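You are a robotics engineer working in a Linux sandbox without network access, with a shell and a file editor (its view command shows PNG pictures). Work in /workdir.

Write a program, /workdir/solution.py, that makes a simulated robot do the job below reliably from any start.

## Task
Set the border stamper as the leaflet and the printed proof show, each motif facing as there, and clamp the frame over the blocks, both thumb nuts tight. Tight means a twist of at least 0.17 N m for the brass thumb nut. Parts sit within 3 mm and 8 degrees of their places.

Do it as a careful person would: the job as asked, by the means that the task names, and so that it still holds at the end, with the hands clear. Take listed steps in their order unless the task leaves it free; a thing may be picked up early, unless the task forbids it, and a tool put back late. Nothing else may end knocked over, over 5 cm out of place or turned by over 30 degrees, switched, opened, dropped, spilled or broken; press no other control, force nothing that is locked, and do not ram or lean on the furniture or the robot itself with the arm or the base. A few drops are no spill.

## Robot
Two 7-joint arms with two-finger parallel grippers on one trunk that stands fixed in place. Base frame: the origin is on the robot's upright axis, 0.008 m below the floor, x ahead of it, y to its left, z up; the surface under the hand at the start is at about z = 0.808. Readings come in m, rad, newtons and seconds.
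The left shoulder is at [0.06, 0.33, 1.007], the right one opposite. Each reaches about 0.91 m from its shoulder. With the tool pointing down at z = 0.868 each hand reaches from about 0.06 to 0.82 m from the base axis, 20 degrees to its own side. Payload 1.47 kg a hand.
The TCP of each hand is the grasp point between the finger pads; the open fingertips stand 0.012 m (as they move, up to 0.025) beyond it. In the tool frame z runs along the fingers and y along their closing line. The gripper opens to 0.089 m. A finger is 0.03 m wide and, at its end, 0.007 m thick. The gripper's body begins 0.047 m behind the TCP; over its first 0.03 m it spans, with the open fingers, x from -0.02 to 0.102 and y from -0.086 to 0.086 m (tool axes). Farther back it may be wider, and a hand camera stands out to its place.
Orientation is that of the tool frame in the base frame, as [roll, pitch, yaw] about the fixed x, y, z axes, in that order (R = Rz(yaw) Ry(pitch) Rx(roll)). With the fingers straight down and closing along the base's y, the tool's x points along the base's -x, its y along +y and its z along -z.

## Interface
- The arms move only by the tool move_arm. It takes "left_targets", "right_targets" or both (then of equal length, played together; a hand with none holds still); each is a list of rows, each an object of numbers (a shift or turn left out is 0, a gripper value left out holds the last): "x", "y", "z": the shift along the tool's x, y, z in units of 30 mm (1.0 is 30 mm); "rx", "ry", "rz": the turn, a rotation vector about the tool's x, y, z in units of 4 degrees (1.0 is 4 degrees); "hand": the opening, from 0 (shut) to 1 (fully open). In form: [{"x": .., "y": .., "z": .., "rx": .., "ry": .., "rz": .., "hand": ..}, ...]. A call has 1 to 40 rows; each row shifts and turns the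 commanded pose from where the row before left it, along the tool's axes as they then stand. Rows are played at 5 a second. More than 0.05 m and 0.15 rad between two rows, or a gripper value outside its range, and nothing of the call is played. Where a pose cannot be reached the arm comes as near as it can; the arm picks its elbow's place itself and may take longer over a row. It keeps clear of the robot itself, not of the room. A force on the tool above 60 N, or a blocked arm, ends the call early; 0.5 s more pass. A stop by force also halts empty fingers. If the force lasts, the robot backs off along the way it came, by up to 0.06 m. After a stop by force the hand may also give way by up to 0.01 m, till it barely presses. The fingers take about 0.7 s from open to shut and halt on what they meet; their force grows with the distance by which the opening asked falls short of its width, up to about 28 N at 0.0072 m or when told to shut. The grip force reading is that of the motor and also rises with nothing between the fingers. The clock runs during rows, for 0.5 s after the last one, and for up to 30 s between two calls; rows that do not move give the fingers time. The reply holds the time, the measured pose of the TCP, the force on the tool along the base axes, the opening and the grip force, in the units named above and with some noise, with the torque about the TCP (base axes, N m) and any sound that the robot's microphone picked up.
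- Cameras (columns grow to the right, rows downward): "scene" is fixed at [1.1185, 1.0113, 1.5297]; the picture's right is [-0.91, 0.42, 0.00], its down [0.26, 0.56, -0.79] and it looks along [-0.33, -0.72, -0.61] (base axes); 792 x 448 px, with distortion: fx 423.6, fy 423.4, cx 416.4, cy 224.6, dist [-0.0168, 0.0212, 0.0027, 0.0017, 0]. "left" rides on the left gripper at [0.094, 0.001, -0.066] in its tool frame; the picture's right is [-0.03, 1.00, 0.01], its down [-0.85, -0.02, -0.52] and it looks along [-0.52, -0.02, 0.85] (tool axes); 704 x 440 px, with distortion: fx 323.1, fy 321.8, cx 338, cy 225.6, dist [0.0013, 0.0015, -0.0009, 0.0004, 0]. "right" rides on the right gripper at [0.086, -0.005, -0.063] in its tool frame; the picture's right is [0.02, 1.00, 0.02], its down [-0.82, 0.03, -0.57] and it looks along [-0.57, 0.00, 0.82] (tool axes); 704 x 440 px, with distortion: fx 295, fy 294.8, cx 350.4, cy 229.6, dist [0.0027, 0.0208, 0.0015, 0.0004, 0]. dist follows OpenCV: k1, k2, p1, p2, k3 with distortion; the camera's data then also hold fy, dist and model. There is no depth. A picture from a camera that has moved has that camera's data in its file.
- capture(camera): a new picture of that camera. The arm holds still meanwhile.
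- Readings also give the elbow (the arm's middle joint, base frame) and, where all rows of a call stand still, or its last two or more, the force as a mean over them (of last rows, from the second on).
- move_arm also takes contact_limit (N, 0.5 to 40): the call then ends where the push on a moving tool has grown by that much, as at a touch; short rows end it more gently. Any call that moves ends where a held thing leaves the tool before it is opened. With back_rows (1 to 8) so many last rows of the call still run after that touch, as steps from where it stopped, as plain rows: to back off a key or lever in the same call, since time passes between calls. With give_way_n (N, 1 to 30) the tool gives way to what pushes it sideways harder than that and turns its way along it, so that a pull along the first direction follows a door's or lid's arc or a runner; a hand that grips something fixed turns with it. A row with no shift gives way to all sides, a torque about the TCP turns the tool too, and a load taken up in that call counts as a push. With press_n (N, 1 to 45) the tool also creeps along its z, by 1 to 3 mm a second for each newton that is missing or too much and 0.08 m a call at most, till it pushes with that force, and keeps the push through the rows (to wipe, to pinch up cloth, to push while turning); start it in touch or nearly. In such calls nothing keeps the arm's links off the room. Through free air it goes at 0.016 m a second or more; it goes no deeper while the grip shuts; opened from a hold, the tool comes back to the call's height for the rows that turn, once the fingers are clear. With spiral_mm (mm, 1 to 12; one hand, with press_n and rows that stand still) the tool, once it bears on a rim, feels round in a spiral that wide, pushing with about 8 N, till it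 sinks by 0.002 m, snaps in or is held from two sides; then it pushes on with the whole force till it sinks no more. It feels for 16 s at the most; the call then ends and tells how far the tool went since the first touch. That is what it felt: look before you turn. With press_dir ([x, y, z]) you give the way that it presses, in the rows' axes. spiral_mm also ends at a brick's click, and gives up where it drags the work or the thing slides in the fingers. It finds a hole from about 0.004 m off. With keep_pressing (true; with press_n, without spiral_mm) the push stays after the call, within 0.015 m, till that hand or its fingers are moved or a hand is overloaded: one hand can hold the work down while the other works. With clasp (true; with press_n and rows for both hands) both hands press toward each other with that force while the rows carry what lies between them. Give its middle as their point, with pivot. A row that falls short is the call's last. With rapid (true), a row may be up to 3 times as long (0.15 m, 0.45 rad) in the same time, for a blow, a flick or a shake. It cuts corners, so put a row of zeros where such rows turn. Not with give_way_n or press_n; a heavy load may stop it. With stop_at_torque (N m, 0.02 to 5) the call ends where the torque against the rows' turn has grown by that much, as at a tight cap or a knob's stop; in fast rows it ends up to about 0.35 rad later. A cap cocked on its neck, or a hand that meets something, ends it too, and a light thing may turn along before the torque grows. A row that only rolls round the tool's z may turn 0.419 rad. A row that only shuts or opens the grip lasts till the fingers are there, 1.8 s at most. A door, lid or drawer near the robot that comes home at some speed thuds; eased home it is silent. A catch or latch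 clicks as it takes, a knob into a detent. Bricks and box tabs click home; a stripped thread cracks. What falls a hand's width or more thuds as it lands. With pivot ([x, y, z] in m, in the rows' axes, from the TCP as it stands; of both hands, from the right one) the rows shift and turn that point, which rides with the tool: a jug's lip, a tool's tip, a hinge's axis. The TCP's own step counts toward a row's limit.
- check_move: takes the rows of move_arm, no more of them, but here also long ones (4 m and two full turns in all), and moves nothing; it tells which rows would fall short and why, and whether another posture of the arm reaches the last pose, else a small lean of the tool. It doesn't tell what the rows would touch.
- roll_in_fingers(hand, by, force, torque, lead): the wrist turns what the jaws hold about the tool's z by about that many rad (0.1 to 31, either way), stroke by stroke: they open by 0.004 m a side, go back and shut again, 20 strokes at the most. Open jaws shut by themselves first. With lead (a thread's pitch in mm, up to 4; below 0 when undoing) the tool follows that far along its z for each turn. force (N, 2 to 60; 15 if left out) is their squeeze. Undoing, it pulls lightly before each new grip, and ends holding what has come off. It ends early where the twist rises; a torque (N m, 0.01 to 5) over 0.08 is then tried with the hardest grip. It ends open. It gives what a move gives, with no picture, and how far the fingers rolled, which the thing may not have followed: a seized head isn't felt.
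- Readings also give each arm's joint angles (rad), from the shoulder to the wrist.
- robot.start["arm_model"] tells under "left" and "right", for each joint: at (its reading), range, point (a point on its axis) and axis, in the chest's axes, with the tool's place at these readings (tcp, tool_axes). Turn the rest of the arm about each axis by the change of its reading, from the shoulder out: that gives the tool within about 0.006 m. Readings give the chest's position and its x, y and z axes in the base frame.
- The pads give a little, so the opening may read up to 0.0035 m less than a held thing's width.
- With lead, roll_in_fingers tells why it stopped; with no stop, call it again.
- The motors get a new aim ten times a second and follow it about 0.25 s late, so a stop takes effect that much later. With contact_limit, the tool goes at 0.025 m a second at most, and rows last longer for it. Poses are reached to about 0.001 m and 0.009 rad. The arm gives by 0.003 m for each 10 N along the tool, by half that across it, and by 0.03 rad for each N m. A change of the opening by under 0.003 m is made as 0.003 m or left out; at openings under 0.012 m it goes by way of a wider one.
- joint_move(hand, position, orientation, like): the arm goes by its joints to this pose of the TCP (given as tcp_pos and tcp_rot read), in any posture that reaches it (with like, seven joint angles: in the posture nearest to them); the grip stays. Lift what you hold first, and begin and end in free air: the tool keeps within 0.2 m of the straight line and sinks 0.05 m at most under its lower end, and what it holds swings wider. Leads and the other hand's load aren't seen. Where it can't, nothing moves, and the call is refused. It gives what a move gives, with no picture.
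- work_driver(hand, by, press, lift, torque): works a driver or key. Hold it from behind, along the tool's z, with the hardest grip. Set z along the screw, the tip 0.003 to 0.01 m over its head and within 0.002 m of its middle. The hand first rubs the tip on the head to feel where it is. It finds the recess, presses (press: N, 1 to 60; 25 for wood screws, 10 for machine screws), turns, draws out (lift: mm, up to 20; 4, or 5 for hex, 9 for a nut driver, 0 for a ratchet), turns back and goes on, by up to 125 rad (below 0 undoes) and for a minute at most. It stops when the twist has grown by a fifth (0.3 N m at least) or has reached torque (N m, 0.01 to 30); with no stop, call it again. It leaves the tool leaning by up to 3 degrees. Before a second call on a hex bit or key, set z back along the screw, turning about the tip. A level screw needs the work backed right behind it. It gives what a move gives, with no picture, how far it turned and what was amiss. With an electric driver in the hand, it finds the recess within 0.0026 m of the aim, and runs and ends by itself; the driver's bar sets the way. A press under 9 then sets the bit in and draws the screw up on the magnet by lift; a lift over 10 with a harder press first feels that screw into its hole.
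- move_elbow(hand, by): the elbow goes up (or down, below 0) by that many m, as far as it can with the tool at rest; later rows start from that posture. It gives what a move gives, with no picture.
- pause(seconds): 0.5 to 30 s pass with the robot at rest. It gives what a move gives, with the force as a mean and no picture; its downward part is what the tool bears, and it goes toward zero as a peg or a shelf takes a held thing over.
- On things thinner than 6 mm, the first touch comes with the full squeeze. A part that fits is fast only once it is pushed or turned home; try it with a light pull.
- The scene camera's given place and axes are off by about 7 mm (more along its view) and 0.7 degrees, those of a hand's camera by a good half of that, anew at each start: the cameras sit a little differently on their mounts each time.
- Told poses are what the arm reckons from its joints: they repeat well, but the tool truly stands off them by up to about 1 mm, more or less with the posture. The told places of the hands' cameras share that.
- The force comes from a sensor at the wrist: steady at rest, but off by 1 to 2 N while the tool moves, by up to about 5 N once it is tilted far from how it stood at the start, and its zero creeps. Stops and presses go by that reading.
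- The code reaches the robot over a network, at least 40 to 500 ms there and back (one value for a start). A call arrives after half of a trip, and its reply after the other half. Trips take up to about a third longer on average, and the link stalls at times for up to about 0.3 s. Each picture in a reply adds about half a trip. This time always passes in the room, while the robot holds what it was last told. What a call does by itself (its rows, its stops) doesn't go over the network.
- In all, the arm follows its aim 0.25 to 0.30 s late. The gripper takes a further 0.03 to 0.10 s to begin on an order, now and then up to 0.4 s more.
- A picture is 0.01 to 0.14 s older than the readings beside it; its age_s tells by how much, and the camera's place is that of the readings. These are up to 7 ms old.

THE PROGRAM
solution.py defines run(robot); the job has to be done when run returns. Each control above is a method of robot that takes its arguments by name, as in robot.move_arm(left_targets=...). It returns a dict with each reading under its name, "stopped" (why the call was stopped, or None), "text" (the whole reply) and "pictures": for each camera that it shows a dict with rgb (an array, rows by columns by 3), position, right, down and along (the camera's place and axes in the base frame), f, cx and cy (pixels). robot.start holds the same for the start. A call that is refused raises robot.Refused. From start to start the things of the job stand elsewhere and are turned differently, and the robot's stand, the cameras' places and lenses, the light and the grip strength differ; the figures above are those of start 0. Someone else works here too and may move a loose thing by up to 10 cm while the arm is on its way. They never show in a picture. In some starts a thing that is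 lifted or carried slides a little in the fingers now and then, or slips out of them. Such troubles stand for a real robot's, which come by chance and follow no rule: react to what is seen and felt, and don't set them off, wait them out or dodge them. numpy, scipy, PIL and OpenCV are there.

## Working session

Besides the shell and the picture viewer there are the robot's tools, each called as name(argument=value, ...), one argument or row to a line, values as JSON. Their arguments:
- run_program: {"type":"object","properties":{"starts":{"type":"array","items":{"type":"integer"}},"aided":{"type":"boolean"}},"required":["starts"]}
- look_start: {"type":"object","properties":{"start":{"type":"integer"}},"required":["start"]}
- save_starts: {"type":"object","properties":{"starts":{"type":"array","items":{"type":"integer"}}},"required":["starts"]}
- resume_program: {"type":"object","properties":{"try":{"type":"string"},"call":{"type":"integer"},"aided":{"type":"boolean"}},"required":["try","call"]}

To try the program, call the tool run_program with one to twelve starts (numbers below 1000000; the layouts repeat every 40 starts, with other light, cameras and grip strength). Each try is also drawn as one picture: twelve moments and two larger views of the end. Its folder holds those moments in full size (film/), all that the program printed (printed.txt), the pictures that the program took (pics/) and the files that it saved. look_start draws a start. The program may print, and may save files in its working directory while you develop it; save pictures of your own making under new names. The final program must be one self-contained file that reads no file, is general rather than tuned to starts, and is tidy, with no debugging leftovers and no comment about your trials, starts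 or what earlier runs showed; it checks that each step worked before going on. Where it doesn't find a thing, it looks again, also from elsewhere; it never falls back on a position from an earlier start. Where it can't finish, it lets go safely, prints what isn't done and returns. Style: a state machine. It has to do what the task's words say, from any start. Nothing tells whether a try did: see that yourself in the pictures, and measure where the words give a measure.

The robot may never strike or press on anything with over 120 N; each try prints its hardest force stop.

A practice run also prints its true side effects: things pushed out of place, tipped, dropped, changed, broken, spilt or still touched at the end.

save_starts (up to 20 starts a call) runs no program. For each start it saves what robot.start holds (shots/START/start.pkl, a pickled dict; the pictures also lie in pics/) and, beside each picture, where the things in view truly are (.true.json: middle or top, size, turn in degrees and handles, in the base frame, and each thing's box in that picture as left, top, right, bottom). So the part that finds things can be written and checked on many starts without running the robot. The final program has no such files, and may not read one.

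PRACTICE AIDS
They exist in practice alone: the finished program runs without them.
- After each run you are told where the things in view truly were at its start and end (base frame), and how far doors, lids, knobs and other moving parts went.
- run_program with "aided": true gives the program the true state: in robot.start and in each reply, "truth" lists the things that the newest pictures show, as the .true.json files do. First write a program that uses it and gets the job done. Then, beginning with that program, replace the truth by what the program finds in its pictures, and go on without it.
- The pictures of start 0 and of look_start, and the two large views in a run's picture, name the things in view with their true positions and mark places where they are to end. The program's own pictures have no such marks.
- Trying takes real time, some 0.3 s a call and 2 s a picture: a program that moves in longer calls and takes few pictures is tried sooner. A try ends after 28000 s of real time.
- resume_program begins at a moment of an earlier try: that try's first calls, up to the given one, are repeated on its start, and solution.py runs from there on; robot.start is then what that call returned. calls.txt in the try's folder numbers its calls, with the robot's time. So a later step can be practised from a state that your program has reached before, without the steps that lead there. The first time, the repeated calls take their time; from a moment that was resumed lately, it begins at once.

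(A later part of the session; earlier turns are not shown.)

```bash
cd /workdir && cat src/90_job.py src/60_bench.py
```

```text
# ---------------------------------------------------------------- the job

class State(enum.Enum):
    """Each state is run by the method of Job with its name in small letters, which gives the next state."""
    FIND_BED = enum.auto()
    SURVEY = enum.auto()
    STOW_FRAME = enum.auto()
    READ_PROOF = enum.auto()
    COUNT_PARTS = enum.auto()
    CLEAR_LANE = enum.auto()
    CHECK_LANE = enum.auto()
    PULL_BED = enum.auto()
    SET_BLOCK = enum.auto()
    CHECK_BLOCKS = enum.auto()
    PUT_FRAME = enum.auto()
    PUT_NUT = enum.auto()
    TIGHTEN_NUT = enum.auto()
    RETURN_BED = enum.auto()
    RECOVER = enum.auto()
    WITHDRAW = enum.auto()
    END = enum.auto()


class Job:
    """The state machine.

    The bed's far stud lies out of reach or hard by the leaflet, and the bed is too heavy to carry. So it is slid
    across the block board for the work, and slid back at the end. What is mounted on it is kept in bench.mounted:
    blocks under the number of their pocket, the frame under its name, nuts under the place of their stud.
    """
    MOST_SETBACKS, MOST_STEPS = 30, 250
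    LOOKOUTS = ((0.58, 0.3, 0), (0.42, 0.5, 0), (0.55, 0.05, -0.3))
    SEARCH_GRID = ((0.24, -0.15), (0.42, -0.16), (0.45, 0.02), (0.26, 0.03), (0.56, -0.1), (0.08, -0.14),
                   (0.08, 0.06), (0.36, 0.13))

    def __init__(self, robot):
        self.robot = robot
        self.hands = [Hand(robot, "left"), Hand(robot, "right")]
        self.bench = self.worker = self.planner = None
        self.row, self.work_place, self.pulled, self.tight = [], None, False, set()
        self.interrupted, self.setbacks = None, 0

    def run(self):
        state = State.FIND_BED
        for steps in itertools.count():
            if state is State.END:
                break
            state = self.step(state if steps < self.MOST_STEPS else State.WITHDRAW)
        undone = [what for _, what in self.undone()]
        print("Not done: " + "; ".join(undone) + "." if undone else "The stamper is set and clamped.")

    def step(self, state):
        try:
            return getattr(self, state.name.lower())()
        except (Setback, Stuck, self.robot.Refused) as trouble:
            print(f"{state.name}: {trouble}")
            self.setbacks += 1
            if state is State.WITHDRAW:
                return State.END
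            if isinstance(trouble, Stuck) or self.setbacks > self.MOST_SETBACKS:
                return State.WITHDRAW
            if state in (State.FIND_BED, State.SURVEY):
                return state
            if state is not State.RECOVER:
                self.interrupted = state
            return State.RECOVER

    def undone(self):
        """What is left to do, in its order: the state that begins on it, and a description."""
        mounted = self.bench.mounted if self.bench else {}
        empty = sum(pocket not in mounted for pocket in range(len(POCKETS)))
        steps = [(not self.row, State.READ_PROOF, "the proof is not read"),
                 (empty, State.SET_BLOCK if self.pulled else State.CLEAR_LANE, f"{empty} blocks are not set"),
                 ("frame" not in mounted, State.CHECK_BLOCKS, "the frame is not on"),
                 (len(self.tight) < 2, State.PUT_NUT, f"{2 - len(self.tight)} of the nuts are not tight"),
                 (self.pulled, State.RETURN_BED, "the stamper is not back in its place")]
        return [(state, what) for left, state, what in steps if left]

    # ---- finding everything

    def find_bed(self):
        left, right = self.hands
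        right.move(tool_pose((0.4, -0.33, 1.18), yaw_of(right.pose)), right.rest)
        left.move(tool_pose((0.4, 0.33, 1.18), yaw_of(left.pose)))
        for x, y, heading in self.LOOKOUTS:
            left.move(tool_pose((x, y, 1.2), heading, 0.7), opening=OPEN)
            bed = find_long("bed", [left.look()], shift(x + 0.07, y, 0.8 + BED_TOP), 0.8, 1.0, leeway(5, 6, 0, 1))
            if bed.fit > LEAST_FIT:
                bed.pose = bed.pose @ turn(Z * np.pi * (place_of(bed.pose) @ bed.pose[:3, 1] < 0))
                self.bench = Bench(bed)
                self.worker = Worker(self.hands, self.bench)
                self.planner = self.worker.planner
                return State.SURVEY
        raise Stuck("the bed is not in sight")

    def survey(self):
        bench, worker = self.bench, self.worker
        views = worker.look_round(place_of(bench.at(0, -0.07)))
        bench.frame = find_long("frame", views, bench.at(0, -0.08, 24 * MM), 0.6, 0.55, leeway(4, 5, 2, 1))
        if bench.frame.fit < LEAST_FIT:
            bench.frame = worker.find_again("frame", place_of(bench.at(0.1, -0.1)))
        worker.measure_bed(views, leeway(4, 5, 0, 1))
        bench.home = levelled(bench.bed.pose)
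        size = np.array([PROOF_LENGTH, PROOF_WIDTH])
        bench.proof, proof_contrast = find_board(views, bench.at(0, -0.12), size - 3 * MM, size + 3 * MM)
        views = [view for x in (0.29, 0.47) for view in worker.look_round(place_of(bench.at(x, -0.07)))]
        bench.board, contrast = find_board(views, bench.at(0.33, -0.07), (0.18, 0.14), (0.28, 0.23))
        if min(contrast, proof_contrast) < 0.25:
            raise Setback("one of the boards is not in sight")
        worker.note_parts(views, place_of(bench.at(0.38, -0.07)), 0.5)
        bench.cup = find_cup(worker.look_round(place_of(bench.at(0.56, 0.06, CUP_TOP)), count=1), bench.at(0.56, 0.06))
        return State.STOW_FRAME

    def stow_frame(self):
        """The frame goes onto its rests, where it covers neither bed nor proof."""
        frame, worker = self.bench.frame, self.worker
        rests = self.planner.rests(frame)
        if not any(np.less(gap(frame.pose, pose), (12 * MM, 4 * DEG)).all() for pose, _ in rests):
            worker.put_down(worker.take(frame, lambda: self.planner.transfer(frame, rests, worker.hand)).pose)
        return State.COUNT_PARTS if self.row else State.READ_PROOF

    def read_proof(self):
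        proof = self.bench.proof
        for x, count in ((0, 2), (0.04, 3), (-0.04, 3)):
            row = read_proof(self.worker.look_round(apply(proof.pose, (x, -0.02, 0)), count=count), proof)
            if len(row) == len(POCKETS):
                self.row = row
                return State.COUNT_PARTS
        raise Setback("the proof cannot be read")

    def count_parts(self):
        """Looks at doubtful parts from near, then all over the table, till every part is known."""
        bench = self.bench
        needed = collections.Counter([kind for kind, _ in self.row] + ["nut", "nut"])

        def known():
            return collections.Counter(part.kind for part in [*bench.loose, *bench.mounted.values()])

        looks = [(part.middle, CLOSE) for part in sorted(bench.loose, key=lambda part: part.fit)
                 if known()[part.kind] > needed[part.kind]]
        for spot, fineness in looks + [(place_of(bench.at(x, y)), WIDE) for x, y in self.SEARCH_GRID]:
            if needed - known():
                self.worker.scan(spot, fineness)
        return self.undone()[0][0]

    # ---- bringing the bed within reach

    def lane(self):
        """The way that the bed has yet to go, and the parts that lie in it."""
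        if self.work_place is None:
            self.work_place = self.planner.work_place()
        if self.work_place is None:
            raise Stuck("the bed cannot be brought within reach")
        lane = self.planner.lane(self.planner.haul(self.bench.bed.pose, self.work_place))
        return lane, [part for part in self.bench.loose if clearance(part.boxes, lane) < 0]

    def clear_lane(self):
        lane, parts = self.lane()
        if not parts:
            return State.CHECK_LANE
        self.worker.put_aside(parts, lane)
        return State.CLEAR_LANE

    def check_lane(self):
        self.worker.scan(apply(self.work_place, 0.04 * X), WIDE)
        return State.CLEAR_LANE if self.lane()[1] else State.PULL_BED

    def pull_bed(self):
        self.worker.haul(self.work_place)
        self.pulled = True
        return State.SET_BLOCK

    # ---- the leaflet's steps

    def set_block(self):
        bench, worker = self.bench, self.worker
        pocket = next((k for k in range(len(POCKETS)) if k not in bench.mounted), None)
        if pocket is None:
            return State.CHECK_BLOCKS
        kind, quarters = self.row[pocket]
        seat = worker.fetch(kind, flat_pose((POCKETS[pocket], 0, POCKET_FLOOR), quarters * np.pi / 2))
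        if seat is not None:
            worker.mount(pocket, seat, BED_TOP - POCKET_FLOOR)
        return State.SET_BLOCK

    def check_blocks(self):
        self.worker.inspect(range(len(POCKETS)))
        return State.PUT_FRAME

    def put_frame(self):
        worker = self.worker
        worker.measure_stowed_frame()
        seat = worker.fetch("frame", shift(z=FRAME_SEAT))
        if seat is None:
            return State.PUT_FRAME
        worker.mount("frame", seat, STUD_TOP - FRAME_SEAT)
        worker.inspect(["frame"])
        return State.PUT_NUT

    def put_nut(self):
        worker = self.worker
        stud = next(x for x in STUDS if x not in self.tight)
        if stud not in self.bench.mounted:
            seat = worker.fetch("nut", shift(stud, 0, NUT_PERCH))
            if seat is None:
                return State.PUT_NUT
            worker.mount(stud, seat, STUD_TOP - NUT_PERCH)
        return State.TIGHTEN_NUT

    def tighten_nut(self):
        stud = next(x for x in STUDS if x not in self.tight)
        self.worker.screw(stud)
        self.worker.inspect([stud])
        self.tight.add(stud)
        return State.PUT_NUT if len(self.tight) < len(STUDS) else State.RETURN_BED

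    def return_bed(self):
        self.worker.haul(self.bench.home)
        self.pulled = False
        return State.WITHDRAW

    # ---- trouble, and the end

    def recover(self):
        """Frees the hand and finds out anew how things lie round it."""
        bench, worker = self.bench, self.worker
        spot = np.r_[place_of(worker.hand.pose)[:2], bench.home[2, 3]]
        worker.free_hand()
        worker.refind_bed()
        if self.interrupted in (State.STOW_FRAME, State.READ_PROOF, State.PUT_FRAME):
            bench.frame = None
            bench.mounted.pop("frame", None)
            bench.frame = worker.find_again("frame", spot)
            return State.STOW_FRAME
        worker.scan(spot, WIDE)
        return State.COUNT_PARTS

    def withdraw(self):
        if self.worker:
            self.worker.free_hand(at_once=True)
            self.worker.travel(self.worker.hand, self.worker.hand.rest)
        return State.END


def run(robot):
    Job(robot).run()
# ---------------------------------------------------------------- what is known of the table

class Bench:
    """Where the things are.

    home is the pose in which the bed was found: its x runs from the leaflet towards the blocks,
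    its y towards the back of the table, and its origin lies on the table top.
    """
    TABLE = Box.slab(3, 3, -0.5, 0)
    KEPT_CLEAR = [Box.slab(0.5, 1, 0, 0.28, x=-0.445),         # the leaflet's side
                  Box.slab(2, 0.5, 0, 0.21, y=0.42),           # the back, with iron and sprayer
                  Box.slab(0.7, 0.4, 0, 0.02, x=-0.15, y=0.28)]  # the ironing pad
    LOW_CLUTTER = Box.slab(2, 0.5, 0, 0.047, y=0.27)

    def __init__(self, bed):
        self.bed, self.home = bed, levelled(bed.pose)
        self.frame = self.proof = self.board = self.cup = None
        self.loose = []
        self.mounted = {}

    def at(self, x, y, z=0.0):
        return self.home @ shift(x, y, z)

    @property
    def boards(self):
        return [board for board in (self.proof, self.board) if board]

    def level(self, points):
        """The height of the table or board under the points."""
        on_board = np.any([board.distance(points, 2) < 0 for board in self.boards], 0)
        return self.home[2, 3] + BOARD_TOP * on_board

    def stands(self, part):
        """Whether a part stands upright on the table or on a board."""
        return tilt_of(part.pose) < DEG and abs(part.pose[2, 3] - self.level(part.middle)) < MM

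    def remember(self, thing):
        if thing.kind == "frame":
            self.frame = thing
        else:
            self.loose.append(thing)

    def forget(self, thing):
        self.loose = [part for part in self.loose if part is not thing]
        if thing is self.frame:
            self.frame = None

    def stamper_boxes(self):
        """The bed with all that is mounted on it, in the bed's axes."""
        return SHAPES["bed"].boxes + [box for thing in self.mounted.values() for box in thing.boxes]

    def on_bed(self, key):
        return Thing(self.mounted[key].kind, self.bed.pose @ self.mounted[key].pose)

    def fixtures(self):
        """Boxes of all that is not to be touched, the table itself aside."""
        boxes = placed(self.KEPT_CLEAR, self.home) + self.boards
        if self.proof:
            boxes += [Box.slab(10 * MM, 48 * MM, 0, REST_TOP, x, 25 * MM).at(self.proof.pose) for x in (-88 * MM, 88 * MM)]
        if self.cup is not None:
            boxes += [Box.slab(0.084, 0.036, 0, CUP_TOP).at(flat_pose(self.cup, k * np.pi / 4)) for k in range(4)]
        return boxes

    def lying_boxes(self, without=None):
        return [box for thing in self.loose + [self.frame] if thing and thing is not without for box in thing.boxes]

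    def obstacles(self, without=None):
        stamper = [] if without is self.bed else placed(self.stamper_boxes(), self.bed.pose)
        return [self.TABLE.at(self.home)] + self.fixtures() + stamper + self.lying_boxes(without)

    def hiders(self, near, without=None):
        """Boxes that may hide something within a hand's width of a point."""
        boxes = placed(self.stamper_boxes(), self.bed.pose) + self.lying_boxes(without)
        return [box for box in boxes if 2 * MM < box.distance(near) < 0.1]

    def free_spots(self, part, shunned=()):
        """A few spots, well apart, where the part can stand with room for the fingers; each with its cost."""
        spots = apply(self.home, raised(grid(np.arange(-0.1, 0.55, 0.006), np.arange(-0.22, 0.03, 0.006)), 0))
        front = max(apply(inv(self.home), self.board.corners())[:, 1].min(), -0.2)
        edges = np.array([board.distance(spots, 2) for board in self.boards])
        flat = ((edges < -22 * MM) | (edges > 30 * MM)).all(0)
        flat &= (edges < 0).any(0) | (apply(inv(self.home), spots)[:, 1] > front + 0.01) & (apply(inv(self.home), spots)[:, 1] < 0)
        others = [box for box in self.obstacles(part)[1:] if not any(box is board for board in self.boards)]
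        room = np.min([box.distance(spots, 2) for box in others + list(shunned)], 0)
        costs = (45 * MM - room).clip(0, None) / 0.02 + np.linalg.norm(spots - part.middle, axis=1)
        costs += 2 * np.linalg.norm(spots[:, :2] - BETWEEN_HANDS, axis=1)
        chosen = []
        for index in np.argsort(costs):
            if flat[index] and room[index] > 25 * MM and all(np.linalg.norm(spots[index] - spots[k]) > 0.05 for k in chosen):
                chosen.append(index)
        return [(np.r_[spots[index, :2], self.level(spots[index])], costs[index]) for index in chosen[:7]]
```

```bash
cd /workdir && cat src/40_find.py src/50_hand.py
```

```text
# ---------------------------------------------------------------- finding the things

class Plan:
    """A level rectangle round a pose, cut into cells, on which the pictures are laid out as seen from above."""

    def __init__(self, pose, length, width, cell):
        self.pose, self.cell = pose, cell
        self.xs, self.ys = (np.arange(-size / 2, size / 2, cell) for size in (length, width))
        self.points = apply(pose, np.stack(np.meshgrid(self.xs, self.ys, [0.0]), -1)[:, :, 0])

    def of(self, view):
        pixels = view.project(self.points)
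        return view.sample(view.image, pixels), cv2.erode(view.sample(view.free, pixels), np.ones((5, 5)))

    def mean(self, views, measure=lambda image: image):
        """A measure of the laid-out pictures, averaged over those that show each cell."""
        total, count = 0.0, 1e-6
        for view in views:
            image, seen = self.of(view)
            total, count = total + np.atleast_3d(measure(image)) * seen[..., None], count + seen[..., None]
        return np.float32(total / count).squeeze()

    def cells(self, points):
        return (apply(inv(self.pose), points)[..., :2] - (self.xs[0], self.ys[0])) / self.cell


def hue_of(image):
    """Hue in degrees, from -60 on, saturation and brightness."""
    hue, saturation, value = np.moveaxis(cv2.cvtColor(np.float32(image).reshape(-1, 1, 3), cv2.COLOR_RGB2HSV)
                                         .reshape(image.shape), -1, 0)
    return (hue + 60) % 360 - 60, saturation, value


def correlate(field, stencil):
    return sum(cv2.filter2D(field[..., k], -1, stencil[..., k], borderType=cv2.BORDER_CONSTANT) for k in (0, 1))


def ring(radius, width):
    """The edge field of a blurred circle, measured in cells."""
    reach = int(radius + 2.3 * width)
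    offsets = np.stack(np.meshgrid(*[np.arange(-reach, reach + 1.0)] * 2), -1)
    weights = np.exp(-((np.linalg.norm(offsets, axis=-1) - radius) / width) ** 2)
    return doubled(unit(offsets)) * weights[..., None] / weights.sum()


def roundness(image):
    """How much each cell of a millimetre plan is ringed by edges, as the middle of a part is."""
    return correlate(edge_field(image), ring(13, 4))


def oddness(image):
    """How far each cell's colour differs from what lies round it in every direction, on a millimetre plan."""
    tint = blur(channels(image)[..., 1:] / np.sqrt(image.max(-1, keepdims=True) + 0.05), 2.5)
    least = np.full(image.shape[:2], 0.2 ** 2, np.float32)
    for way in circle(1, count=16):
        changes = [tint - np.roll(tint, np.int32(way * reach), (0, 1)) for reach in (22, 31, 40)]
        least = np.minimum(least, np.max([change[..., 0] ** 2 + change[..., 1] ** 2 for change in changes], 0))
    return blur(np.sqrt(least), 5)


def peaks(values, apart, least):
    """Rows and columns of the local maxima, the highest first."""
    found = np.argwhere((values == ndimage.maximum_filter(values, apart)) & (values > least))
    return [tuple(cell) for cell in found[np.argsort(-values[tuple(found.T)])]]


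def kinds_by_colour(colours):
    """The kinds of part that have these colours; the wood round them is itself reddish or yellowish."""
    hue, saturation, _ = hue_of(colours.reshape(-1, 3))
    for kind in ("leaf", "flower"):
        if np.mean((saturation > 0.15) & (hue > HUES[kind][0]) & (hue < HUES[kind][1])) > 0.25:
            return [kind]
    hue = np.median(hue[saturation >= np.median(saturation)])
    return ["heart"] * int(hue < 28) + ["diamond", "nut"] * int(hue > 20)


def quarter_turns(pose):
    return [pose @ turn(Z * k * np.pi / 2) for k in range(4)]


def best(things):
    return max(things, key=lambda thing: thing.fit)


def fitted(kind, pose, views, spread, hiders=(), expected=None):
    pose = refine(SHAPES[kind], pose, views, spread, hiders, expected)
    return Thing(kind, pose, likeness(SHAPES[kind], pose, views, hiders))


def locate(kind, seeds, views, spread, hiders=()):
    """The thing of that kind that fits best near the seeds."""
    pose = search(SHAPES[kind], seeds, views, spread, hiders)
    return best(fitted(kind, turned, views, spread, hiders) for turned in quarter_turns(pose)[:4 if kind in MOTIFS else 1])


def standing_part(spot, kinds, views, level, hiders):
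    """The part that fits best standing at a spot, on a surface at that level or a board's height off it."""
    seeds = [flat_pose((*spot[:2], level + z), yaw) for z, yaw in grid((-BOARD_TOP, 0, BOARD_TOP), np.arange(24) * 15 * DEG)]
    part = best(locate(kind, seeds, views, leeway(4, 2, 2, 6), hiders) for kind in kinds)
    return fitted(part.kind, part.pose, views, leeway(3, 3, 10, 10), hiders)


def lying_part(spot, kinds, views, level, hiders):
    """The part that fits best leaning or lying at a spot."""
    found = [Thing(kinds[0], shift(*spot), 0)]
    for kind, tilts in itertools.product(kinds, ((15, 30), (42, 56), (80, 100), (135, 180))):
        seeds = [shift(*spot) @ turn(Z * way) @ turn(Y * tilt) @ turn(Z * spin) @ shift(*-SHAPES[kind].middle)
                 for tilt, way, spin in grid(tilts, np.arange(0, 360, 20), (0, 120, 240)) * DEG]
        part = locate(kind, seeds, views, leeway(3, 3, 10, 10), hiders)
        if -14 * MM < part.points[:, 2].min() - level < 35 * MM:
            found.append(part)
    return best(found)


def views_of(spot, views):
    """Up to three views that show all of a part at the spot; none unless they see it from different sides."""
    chosen = []
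    for view in sorted(views, key=lambda view: np.linalg.norm(view.project(spot) - view.centre)):
        apart = all(unit(place_of(view.camera) - spot) @ unit(place_of(other.camera) - spot) < 0.97 for other in chosen)
        if apart and view.shows(spot + raised(circle(14 * MM, count=6), 0)).all():
            chosen.append(view)
    return chosen[:3] if len(chosen) > 1 else []


def find_parts(views, centre, size, level, hiders):
    """The blocks and nuts in a square of the table round a pose; level tells the height of the surface at a spot."""
    plan = Plan(centre @ shift(z=18 * MM), size + 0.08, size + 0.08, MM)
    odd = plan.mean(views, oddness)
    parts = []
    for cell in peaks(blur(plan.mean(views, roundness).clip(0, None), 2) + odd, 21, 0.1):
        spot = plan.points[cell]
        showing = odd[cell] > 0.045 and abs(apply(inv(centre), spot)).max() < size / 2 and views_of(spot, views)
        if not showing or any(np.linalg.norm(spot - part.middle) < 22 * MM for part in parts):
            continue
        patch = spot + raised(grid(*[np.arange(-9, 10) * MM] * 2), 0)
        kinds = kinds_by_colour(np.array([view.sample(view.image, view.project(patch)) for view in showing]))
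        part = standing_part(spot, kinds, showing, level(spot), hiders)
        if (part.fit < GOOD_FIT or tilt_of(part.pose) > UPRIGHT) and odd[cell] > 0.06:
            part = best([part, lying_part(spot, kinds, showing, level(spot), hiders)])
        if part.fit > LEAST_FIT and all(np.linalg.norm(part.middle - other.middle) > 18 * MM for other in parts):
            parts.append(grounded(part, showing, level, hiders))
    return parts


def grounded(part, views, level, hiders):
    """A part that stands upright, fitted again as standing on the surface under it."""
    floor = level(part.middle)
    if tilt_of(part.pose) > UPRIGHT or abs(part.pose[2, 3] - floor) > 4.5 * MM:
        return part
    sight = np.mean([unit(place_of(view.camera) - part.middle) for view in views], 0)
    pose = shift(*sight * (floor - part.pose[2, 3]) / sight[2]) @ levelled(part.pose)
    return Thing(part.kind, refine(SHAPES[part.kind], pose, views, leeway(3, 0, 0, 5), hiders), part.fit)


def find_cup(views, centre):
    """The foot of the glass cup near a pose on the table, told by its rim; None if there is none."""
    plan = Plan(centre @ shift(z=CUP_TOP), 0.36, 0.44, 1.5 * MM)
    rims = correlate(plan.mean(views, edge_field), ring(34.5 * MM / plan.cell, 1.6))
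    return next((plan.points[cell] - CUP_TOP * Z for cell in peaks(rims, 41, 0.3)), None)


def find_long(kind, views, centre, length, width, spread):
    """The bed or the frame, lying any way round with its top in a rectangle round a pose."""
    shape, plan = SHAPES[kind], Plan(centre, length, width, 2 * MM)
    top = BED_TOP if kind == "bed" else FRAME_TOP
    on_top = abs(shape.points[:, 2] - top) < 0.1 * MM
    field = blur(plan.mean(views[:1], edge_field), 1.0)
    yaws, responses = np.arange(0, np.pi, 2 * DEG), []
    for yaw in yaws:
        stencil = np.zeros((185, 185, 2), np.float32)
        columns, rows, _ = np.rint(apply(turn(Z * yaw), shape.points[on_top]) / plan.cell + 92).astype(int).T
        np.add.at(stencil, (rows, columns), -doubled(apply(turn(Z * yaw), shape.ways[on_top])))
        responses.append(correlate(field, stencil))
    turns = yaws[np.argmax(responses, 0)] + yaw_of(centre)
    return best([locate(kind, flat_pose(plan.points[cell] - top * Z, turns[cell]), views, spread)
                 for cell in peaks(np.max(responses, 0), 9, 0)[:4]] or [Thing(kind, centre, 0)])


def find_board(views, guess, least, most):
    """A light board near a pose on the table, between two sizes: its box, and how clear its outline is."""
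    plan = Plan(guess @ shift(z=BOARD_TOP), most[0] + 0.25, most[1] + 0.25, MM)
    light = plan.mean(views, lambda image: np.log(image[..., 2] + 0.1))
    along = np.linspace(-0.47, 0.47, 16)
    rim = np.concatenate([(0.5 + 1j * along) * 1j ** side for side in range(4)])
    outward = np.repeat(1j ** np.arange(4), len(along))
    chance, trials = np.random.default_rng(0), np.r_[0, 0, 0, np.add(least, most) / 2][None]
    for level in range(10):
        steps = chance.normal(size=(2000, 5)) * (0.04, 0.04, 0.12, 0.02, 0.02) * 0.62 ** level
        trials = np.resize(trials, steps.shape) + steps
        trials[:, 3:] = trials[:, 3:].clip(least, most)
        x, y, yaw, length, width = trials.T[..., None]
        reach = max(10 * MM * 0.75 ** level, 2 * MM)
        inner, outer = (x + 1j * y + np.exp(1j * yaw) * (rim.real * length + 1j * rim.imag * width + outward * off)
                        for off in (-reach, reach))
        inner, outer = (View.sample(light, np.dstack([spot.real - plan.xs[0], spot.imag - plan.ys[0]]) / MM)
                        for spot in (inner, outer))
        contrast = (np.tanh((inner - outer) / 0.4) * (inner * outer != 0)).mean(1)
        trials = trials[np.argsort(-contrast)[:30 // (level + 1)]]
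    x, y, yaw, length, width = trials[0]
    return Box.slab(length, width, 0, BOARD_TOP).at(guess @ flat_pose((x, y, 0), yaw)), contrast.max()


def read_proof(views, proof):
    """The printed row, from its left end: each motif's kind, and by how many quarter turns it is turned."""
    plan = Plan(proof.pose @ shift(z=BOARD_TOP), PROOF_LENGTH, PROOF_WIDTH + 20 * MM, 0.5 * MM)
    image = plan.mean(views)
    image = (image / np.percentile(image, 80, axis=(0, 1))).clip(0, 1)
    ink, found = np.float32(np.ptp(image, axis=-1)), []
    for (kind, outline), quarters, size in itertools.product(MOTIFS.items(), range(4), (1.2, 1.3, 1.4)):
        corners = apply(turn(Z * quarters * np.pi / 2), raised(outline, 0))[:, :2] * size / plan.cell + 30
        stencil = cv2.fillPoly(np.zeros((61, 61), np.float32), [np.int32(corners * 16)], 1, shift=4)
        match = cv2.matchTemplate(ink, blur(stencil, 1.5), cv2.TM_CCOEFF_NORMED)
        for row, column in peaks(match, 31, 0.82):
            hue, saturation, _ = hue_of(image[row:row + 61, column:column + 61][stencil > 0].mean(0))
            if saturation > 0.1 and HUES[kind][0] < hue < HUES[kind][1]:
                found.append((match[row, column], plan.xs[column + 30], kind, quarters))
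    row = []
    for _, x, kind, quarters in sorted(found, reverse=True):
        if all(abs(x - other[0]) > 18 * MM for other in row):
            row.append((x, kind, quarters))
    return [(kind, quarters) for _, kind, quarters in sorted(row)]


# ---------------------------------------------------------------- the arms

OPEN = 0.089
FINGER_WIDTH = 0.031


def fingertip(opening):
    """How far the fingertips stand beyond the TCP; they ride on swinging links."""
    return np.sqrt(0.055 ** 2 - (opening / 2 - 0.0089) ** 2) - 0.0297


def finger_boxes(opening):
    """Tips, shanks and links of both fingers, in the tool's axes."""
    tip = fingertip(opening)
    return [Box.slab(FINGER_WIDTH, outer - inner, tip - back, tip - front,
                     y=side * (opening + inner + outer) / 2)
            for side in (1, -1)
            for inner, outer, front, back in ((0, 0.007, 0, 0.015), (0, 0.014, 0.015, 0.037),
                                              (0, 0.024, 0.037, 0.05), (0, 0.045, 0.05, 0.08))]


def hand_boxes(opening):
    """Fingers, body, camera and wrist."""
    return finger_boxes(opening) + [Box.slab(0.05, 0.1 + 0.8 * opening, -0.08, -0.047),
                                    Box.slab(0.11, 0.1, -0.11, -0.047, x=0.055), Box.slab(0.1, 0.1, -0.3, -0.077)]


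def finger_shape(opening):
    """The edges of the fingers that stand against the background in the hand's camera."""
    shape, tip = Shape(1 * MM), fingertip(opening) * Z
    for side, path in itertools.product((1, -1), ([(-14, 0, -20), (-14, 0, -5)], [(-10, 0, -1.9), (10, 0, -1.9)],
                                                  [(15, 2.2, -2), (15, 6.8, -2)], [(15, 7.1, -3), (15, 7.1, -15)])):
        shape.line((np.array(path) * MM + opening / 2 * Y) * (1, side, 1) + tip)
    return shape


def tool_pose(position, heading, lean=0.0):
    """The tool pointing down, its camera side towards heading, its fingers leaning out that way."""
    return flat_pose(position, heading) @ turn(X * np.pi) @ turn(Y * lean)


class Arm:
    """Tells the posture in which an arm, with its elbow up, holds the tool at a pose."""

    def __init__(self, model, chest):
        points, axes = np.array(model["point"]), np.array(model["axis"])
        tool_z = unit(np.array(model["tcp"]) - points[6])
        hand = np.array(model["tcp"]) - points[5]
        self.shoulder = points[1] + chest
        self.upper = np.linalg.norm(points[3] - points[1])
        self.fore = np.linalg.norm(points[5] - points[3])
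        self.hand_length = hand @ tool_z
        self.hand_offset = np.linalg.norm(np.cross(hand, tool_z))
        self.upper_kink = np.arccos(abs(unit(points[3] - points[1]) @ axes[2]))
        self.fore_kink = np.arccos(abs(unit(points[5] - points[3]) @ axes[4]))
        self.sense = np.sign(axes[6] @ tool_z)

    def posture(self, poses):
        """Joint angles, and the distance from shoulder to wrist."""
        tool_x, tool_z = poses[..., :3, 0], poses[..., :3, 2]
        flange = place_of(poses) - self.hand_length * tool_z - self.shoulder
        forearm = unit(flange * (1, 1, 0))
        for _ in range(8):
            outward = unit(forearm - dot(forearm, tool_z)[..., None] * tool_z)
            wrist = flange - self.hand_offset * outward
            span = np.linalg.norm(wrist, axis=-1)
            rise = np.arcsin(wrist[..., 2] / span)
            drop = rise - self._corner(self.fore, span, self.upper) - self.fore_kink
            ahead = unit(wrist * (1, 1, 0))
            forearm = ahead * np.cos(drop)[..., None] + Z * np.sin(drop)[..., None]
        lift = rise + self._corner(self.upper, span, self.fore) + self.upper_kink
        side = np.cross(Z, ahead)
        joints = np.stack([
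            self.sense * np.arctan2(ahead[..., 1], ahead[..., 0]),
            np.pi / 2 - lift,
            np.zeros_like(lift),
            lift - drop,
            self.sense * np.arctan2(dot(tool_z, side), dot(tool_z, np.cross(side, forearm))),
            np.arccos(np.clip(dot(forearm, tool_z), -1, 1)),
            self.sense * np.arctan2(dot(np.cross(outward, tool_x), tool_z), dot(outward, tool_x))], -1)
        return joints, span

    @staticmethod
    def _corner(a, b, opposite):
        return np.arccos(np.clip((a * a + b * b - opposite * opposite) / (2 * a * b), -1, 1))

    def plumb(self, position):
        """The tool pointing straight down, with the wrist in the middle of its range."""
        return tool_pose(position, np.arctan2(*(position - self.shoulder)[1::-1]))

    def ease(self, poses):
        """1 for a pose well within reach, falling through 0 at the limits."""
        joints, span = self.posture(poses)
        margins = [(self.upper + self.fore - 0.009 - span) / 0.04, (span - 0.17) / 0.05,
                   (joints[..., 5] - 0.3) / 0.3, (1.7 - abs(joints[..., 4])) / 0.5,
                   (2.75 - abs(joints[..., 6])) / 0.7]
        return np.minimum(np.min(margins, axis=0), 1)

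    def drawn_in(self, pose):
        """The pose, brought as far towards the shoulder as it takes to be within reach."""
        inward = unit((self.shoulder - place_of(pose)) * (1, 1, 0))
        poses = np.array([shift(*inward * by) @ pose for by in np.arange(0, 0.2, 0.005)])
        return poses[np.argmax(self.ease(poses) > -0.1)]


def camera_pose(picture):
    axes = np.array([picture[axis] for axis in ("right", "down", "along")]).T
    return shift(*picture["position"]) @ turn(Rotation.from_matrix(axes).as_rotvec())


class Hand:
    """Moves one hand and keeps its latest readings; load is what it holds, posed in the tool's axes."""

    def __init__(self, robot, name):
        self.robot, self.name, self.reading = robot, name, robot.start
        self.arm = Arm(robot.start["arm_model"][name], np.array(robot.start["chest position"]))
        self.side = np.sign(self.arm.shoulder[1])
        self.rest = tool_pose((0.25, self.side * 0.52, 1.17), self.side * 0.8)
        self.finger_pictures = [robot.start["pictures"][name]]
        self.focal = self.finger_pictures[0]["f"]
        self.told_mount = self.mount = inv(self.pose) @ camera_pose(self.finger_pictures[0])
        self.load = None

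    def read(self, key):
        return np.array(self.reading[f"{self.name}_{key}"])

    @property
    def pose(self):
        return shift(*self.read("tcp_pos")) @ turn(Rotation.from_euler("xyz", self.read("tcp_rot")).as_rotvec())

    @property
    def opening(self):
        return float(self.read("grip_width"))

    def call(self, control, **arguments):
        self.reading = getattr(self.robot, control)(**arguments)
        return self.reading["stopped"]

    def rows(self, rows, **options):
        return self.call("move_arm", **{f"{self.name}_targets": rows}, **options)

    def follow(self, poses, opening=None, **options):
        """Runs through closely spaced poses; gives the reason if it was stopped."""
        rows = []
        for before, after in zip([self.pose] + poses, poses):
            step = inv(before) @ after
            values = np.r_[place_of(step) / 0.03, turn_of(step) / (4 * DEG)]
            rows.append(dict(zip(("x", "y", "z", "rx", "ry", "rz"), map(float, values))))
        if opening is not None:
            rows[0]["hand"] = float(min(opening / OPEN, 1))
        for first in range(0, len(rows), 40):
            stopped = self.rows(rows[first:first + 40], **options)
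            if stopped:
                return stopped
        return None

    def way(self, start, goal, pace=0.04, roll=None):
        """Poses from start to goal, turning the way round that the wrist's range allows."""
        lean = swing(start[:3, 2], goal[:3, 2])
        twist = turn_of(inv(turn(lean) @ start) @ goal)[2]
        rolls = self.arm.posture(np.array([start, goal]))[0][:, 6]
        wanted = self.arm.sense * (rolls[1] - (rolls[0] if roll is None else roll))
        twist = wanted + wrap(twist - wanted)
        travel = place_of(goal) - place_of(start)
        count = int(np.ceil(max(np.linalg.norm(travel) / pace, np.hypot(np.linalg.norm(lean), twist) / 0.14, 1)))
        rotation = shift(*-place_of(start)) @ start
        return [shift(*place_of(start) + s * travel) @ turn(s * lean) @ rotation @ turn(s * twist * Z)
                for s in np.arange(1, count + 1) / count]

    def path(self, goals, pace):
        poses = self.way(self.pose, goals[0], pace, self.read("joint angles")[6])
        return poses + [pose for start, goal in zip(goals, goals[1:]) for pose in self.way(start, goal, pace)]

    def move(self, *goals, pace=0.04, opening=None, **options):
        """Goes through free air by straight legs."""
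        stopped = self.follow(self.path(goals, pace), opening, **options)
        distance, angle = gap(self.pose, goals[-1])
        if stopped or distance > 0.012 or angle > 0.08:
            raise Setback(f"the {self.name} hand did not arrive: {stopped or 'out of reach'}")

    def settle(self, goal, within=0.4 * MM):
        """Corrects what is left of a move's error."""
        for _ in range(4):
            distance, angle = gap(self.pose, goal)
            if np.linalg.norm((place_of(self.pose) - place_of(goal))[:2]) < within and distance < 2 * MM and angle < 0.012:
                return
            self.move(goal, pace=0.01)

    def feel(self, *goals, force=3.0, pace=0.003):
        """Goes slowly by straight legs; tells whether it touched something on the way."""
        return bool(self.follow(self.path(goals, pace), contact_limit=force))

    def grip(self, opening):
        self.rows([{"hand": float(min(opening / OPEN, 1))}])

    @property
    def holds(self):
        return self.load is not None and self.opening > 8 * MM

    def check_hold(self):
        if not self.holds:
            raise Setback(f"the {self.load.kind} has slipped out of the fingers")

    def boxes(self, opening=None):
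        """Hand and load, in the tool's axes; with an opening, also the hand as it will be then."""
        return hand_boxes(self.opening) + (hand_boxes(opening) if opening else []) + (self.load.boxes if self.load else [])

    def look(self):
        self.call("pause", seconds=0.5)
        picture = self.robot.capture(camera=self.name)["pictures"][self.name]
        if self.opening > OPEN - 0.6 * MM and len(self.finger_pictures) < 4:
            self._calibrate(picture)
        return View(picture, self.pose @ self.mount, placed(finger_boxes(self.opening), self.pose))

    def _calibrate(self, picture):
        """Finds how the camera truly sits, by the open fingers in the mean of several pictures."""
        self.finger_pictures.append(picture)
        mean = dict(picture, rgb=np.mean([other["rgb"] for other in self.finger_pictures], 0))
        views, fingers = [View(mean, self.told_mount)], finger_shape(self.opening)
        rough = search(fingers, np.eye(4), views, leeway(5, 5), sigmas=(6, 4, 3, 2, 1.4, 1, 0, 0))
        self.mount = inv(refine(fingers, rough, views, leeway(3, 3, 0.25, 0.25))) @ self.told_mount
```

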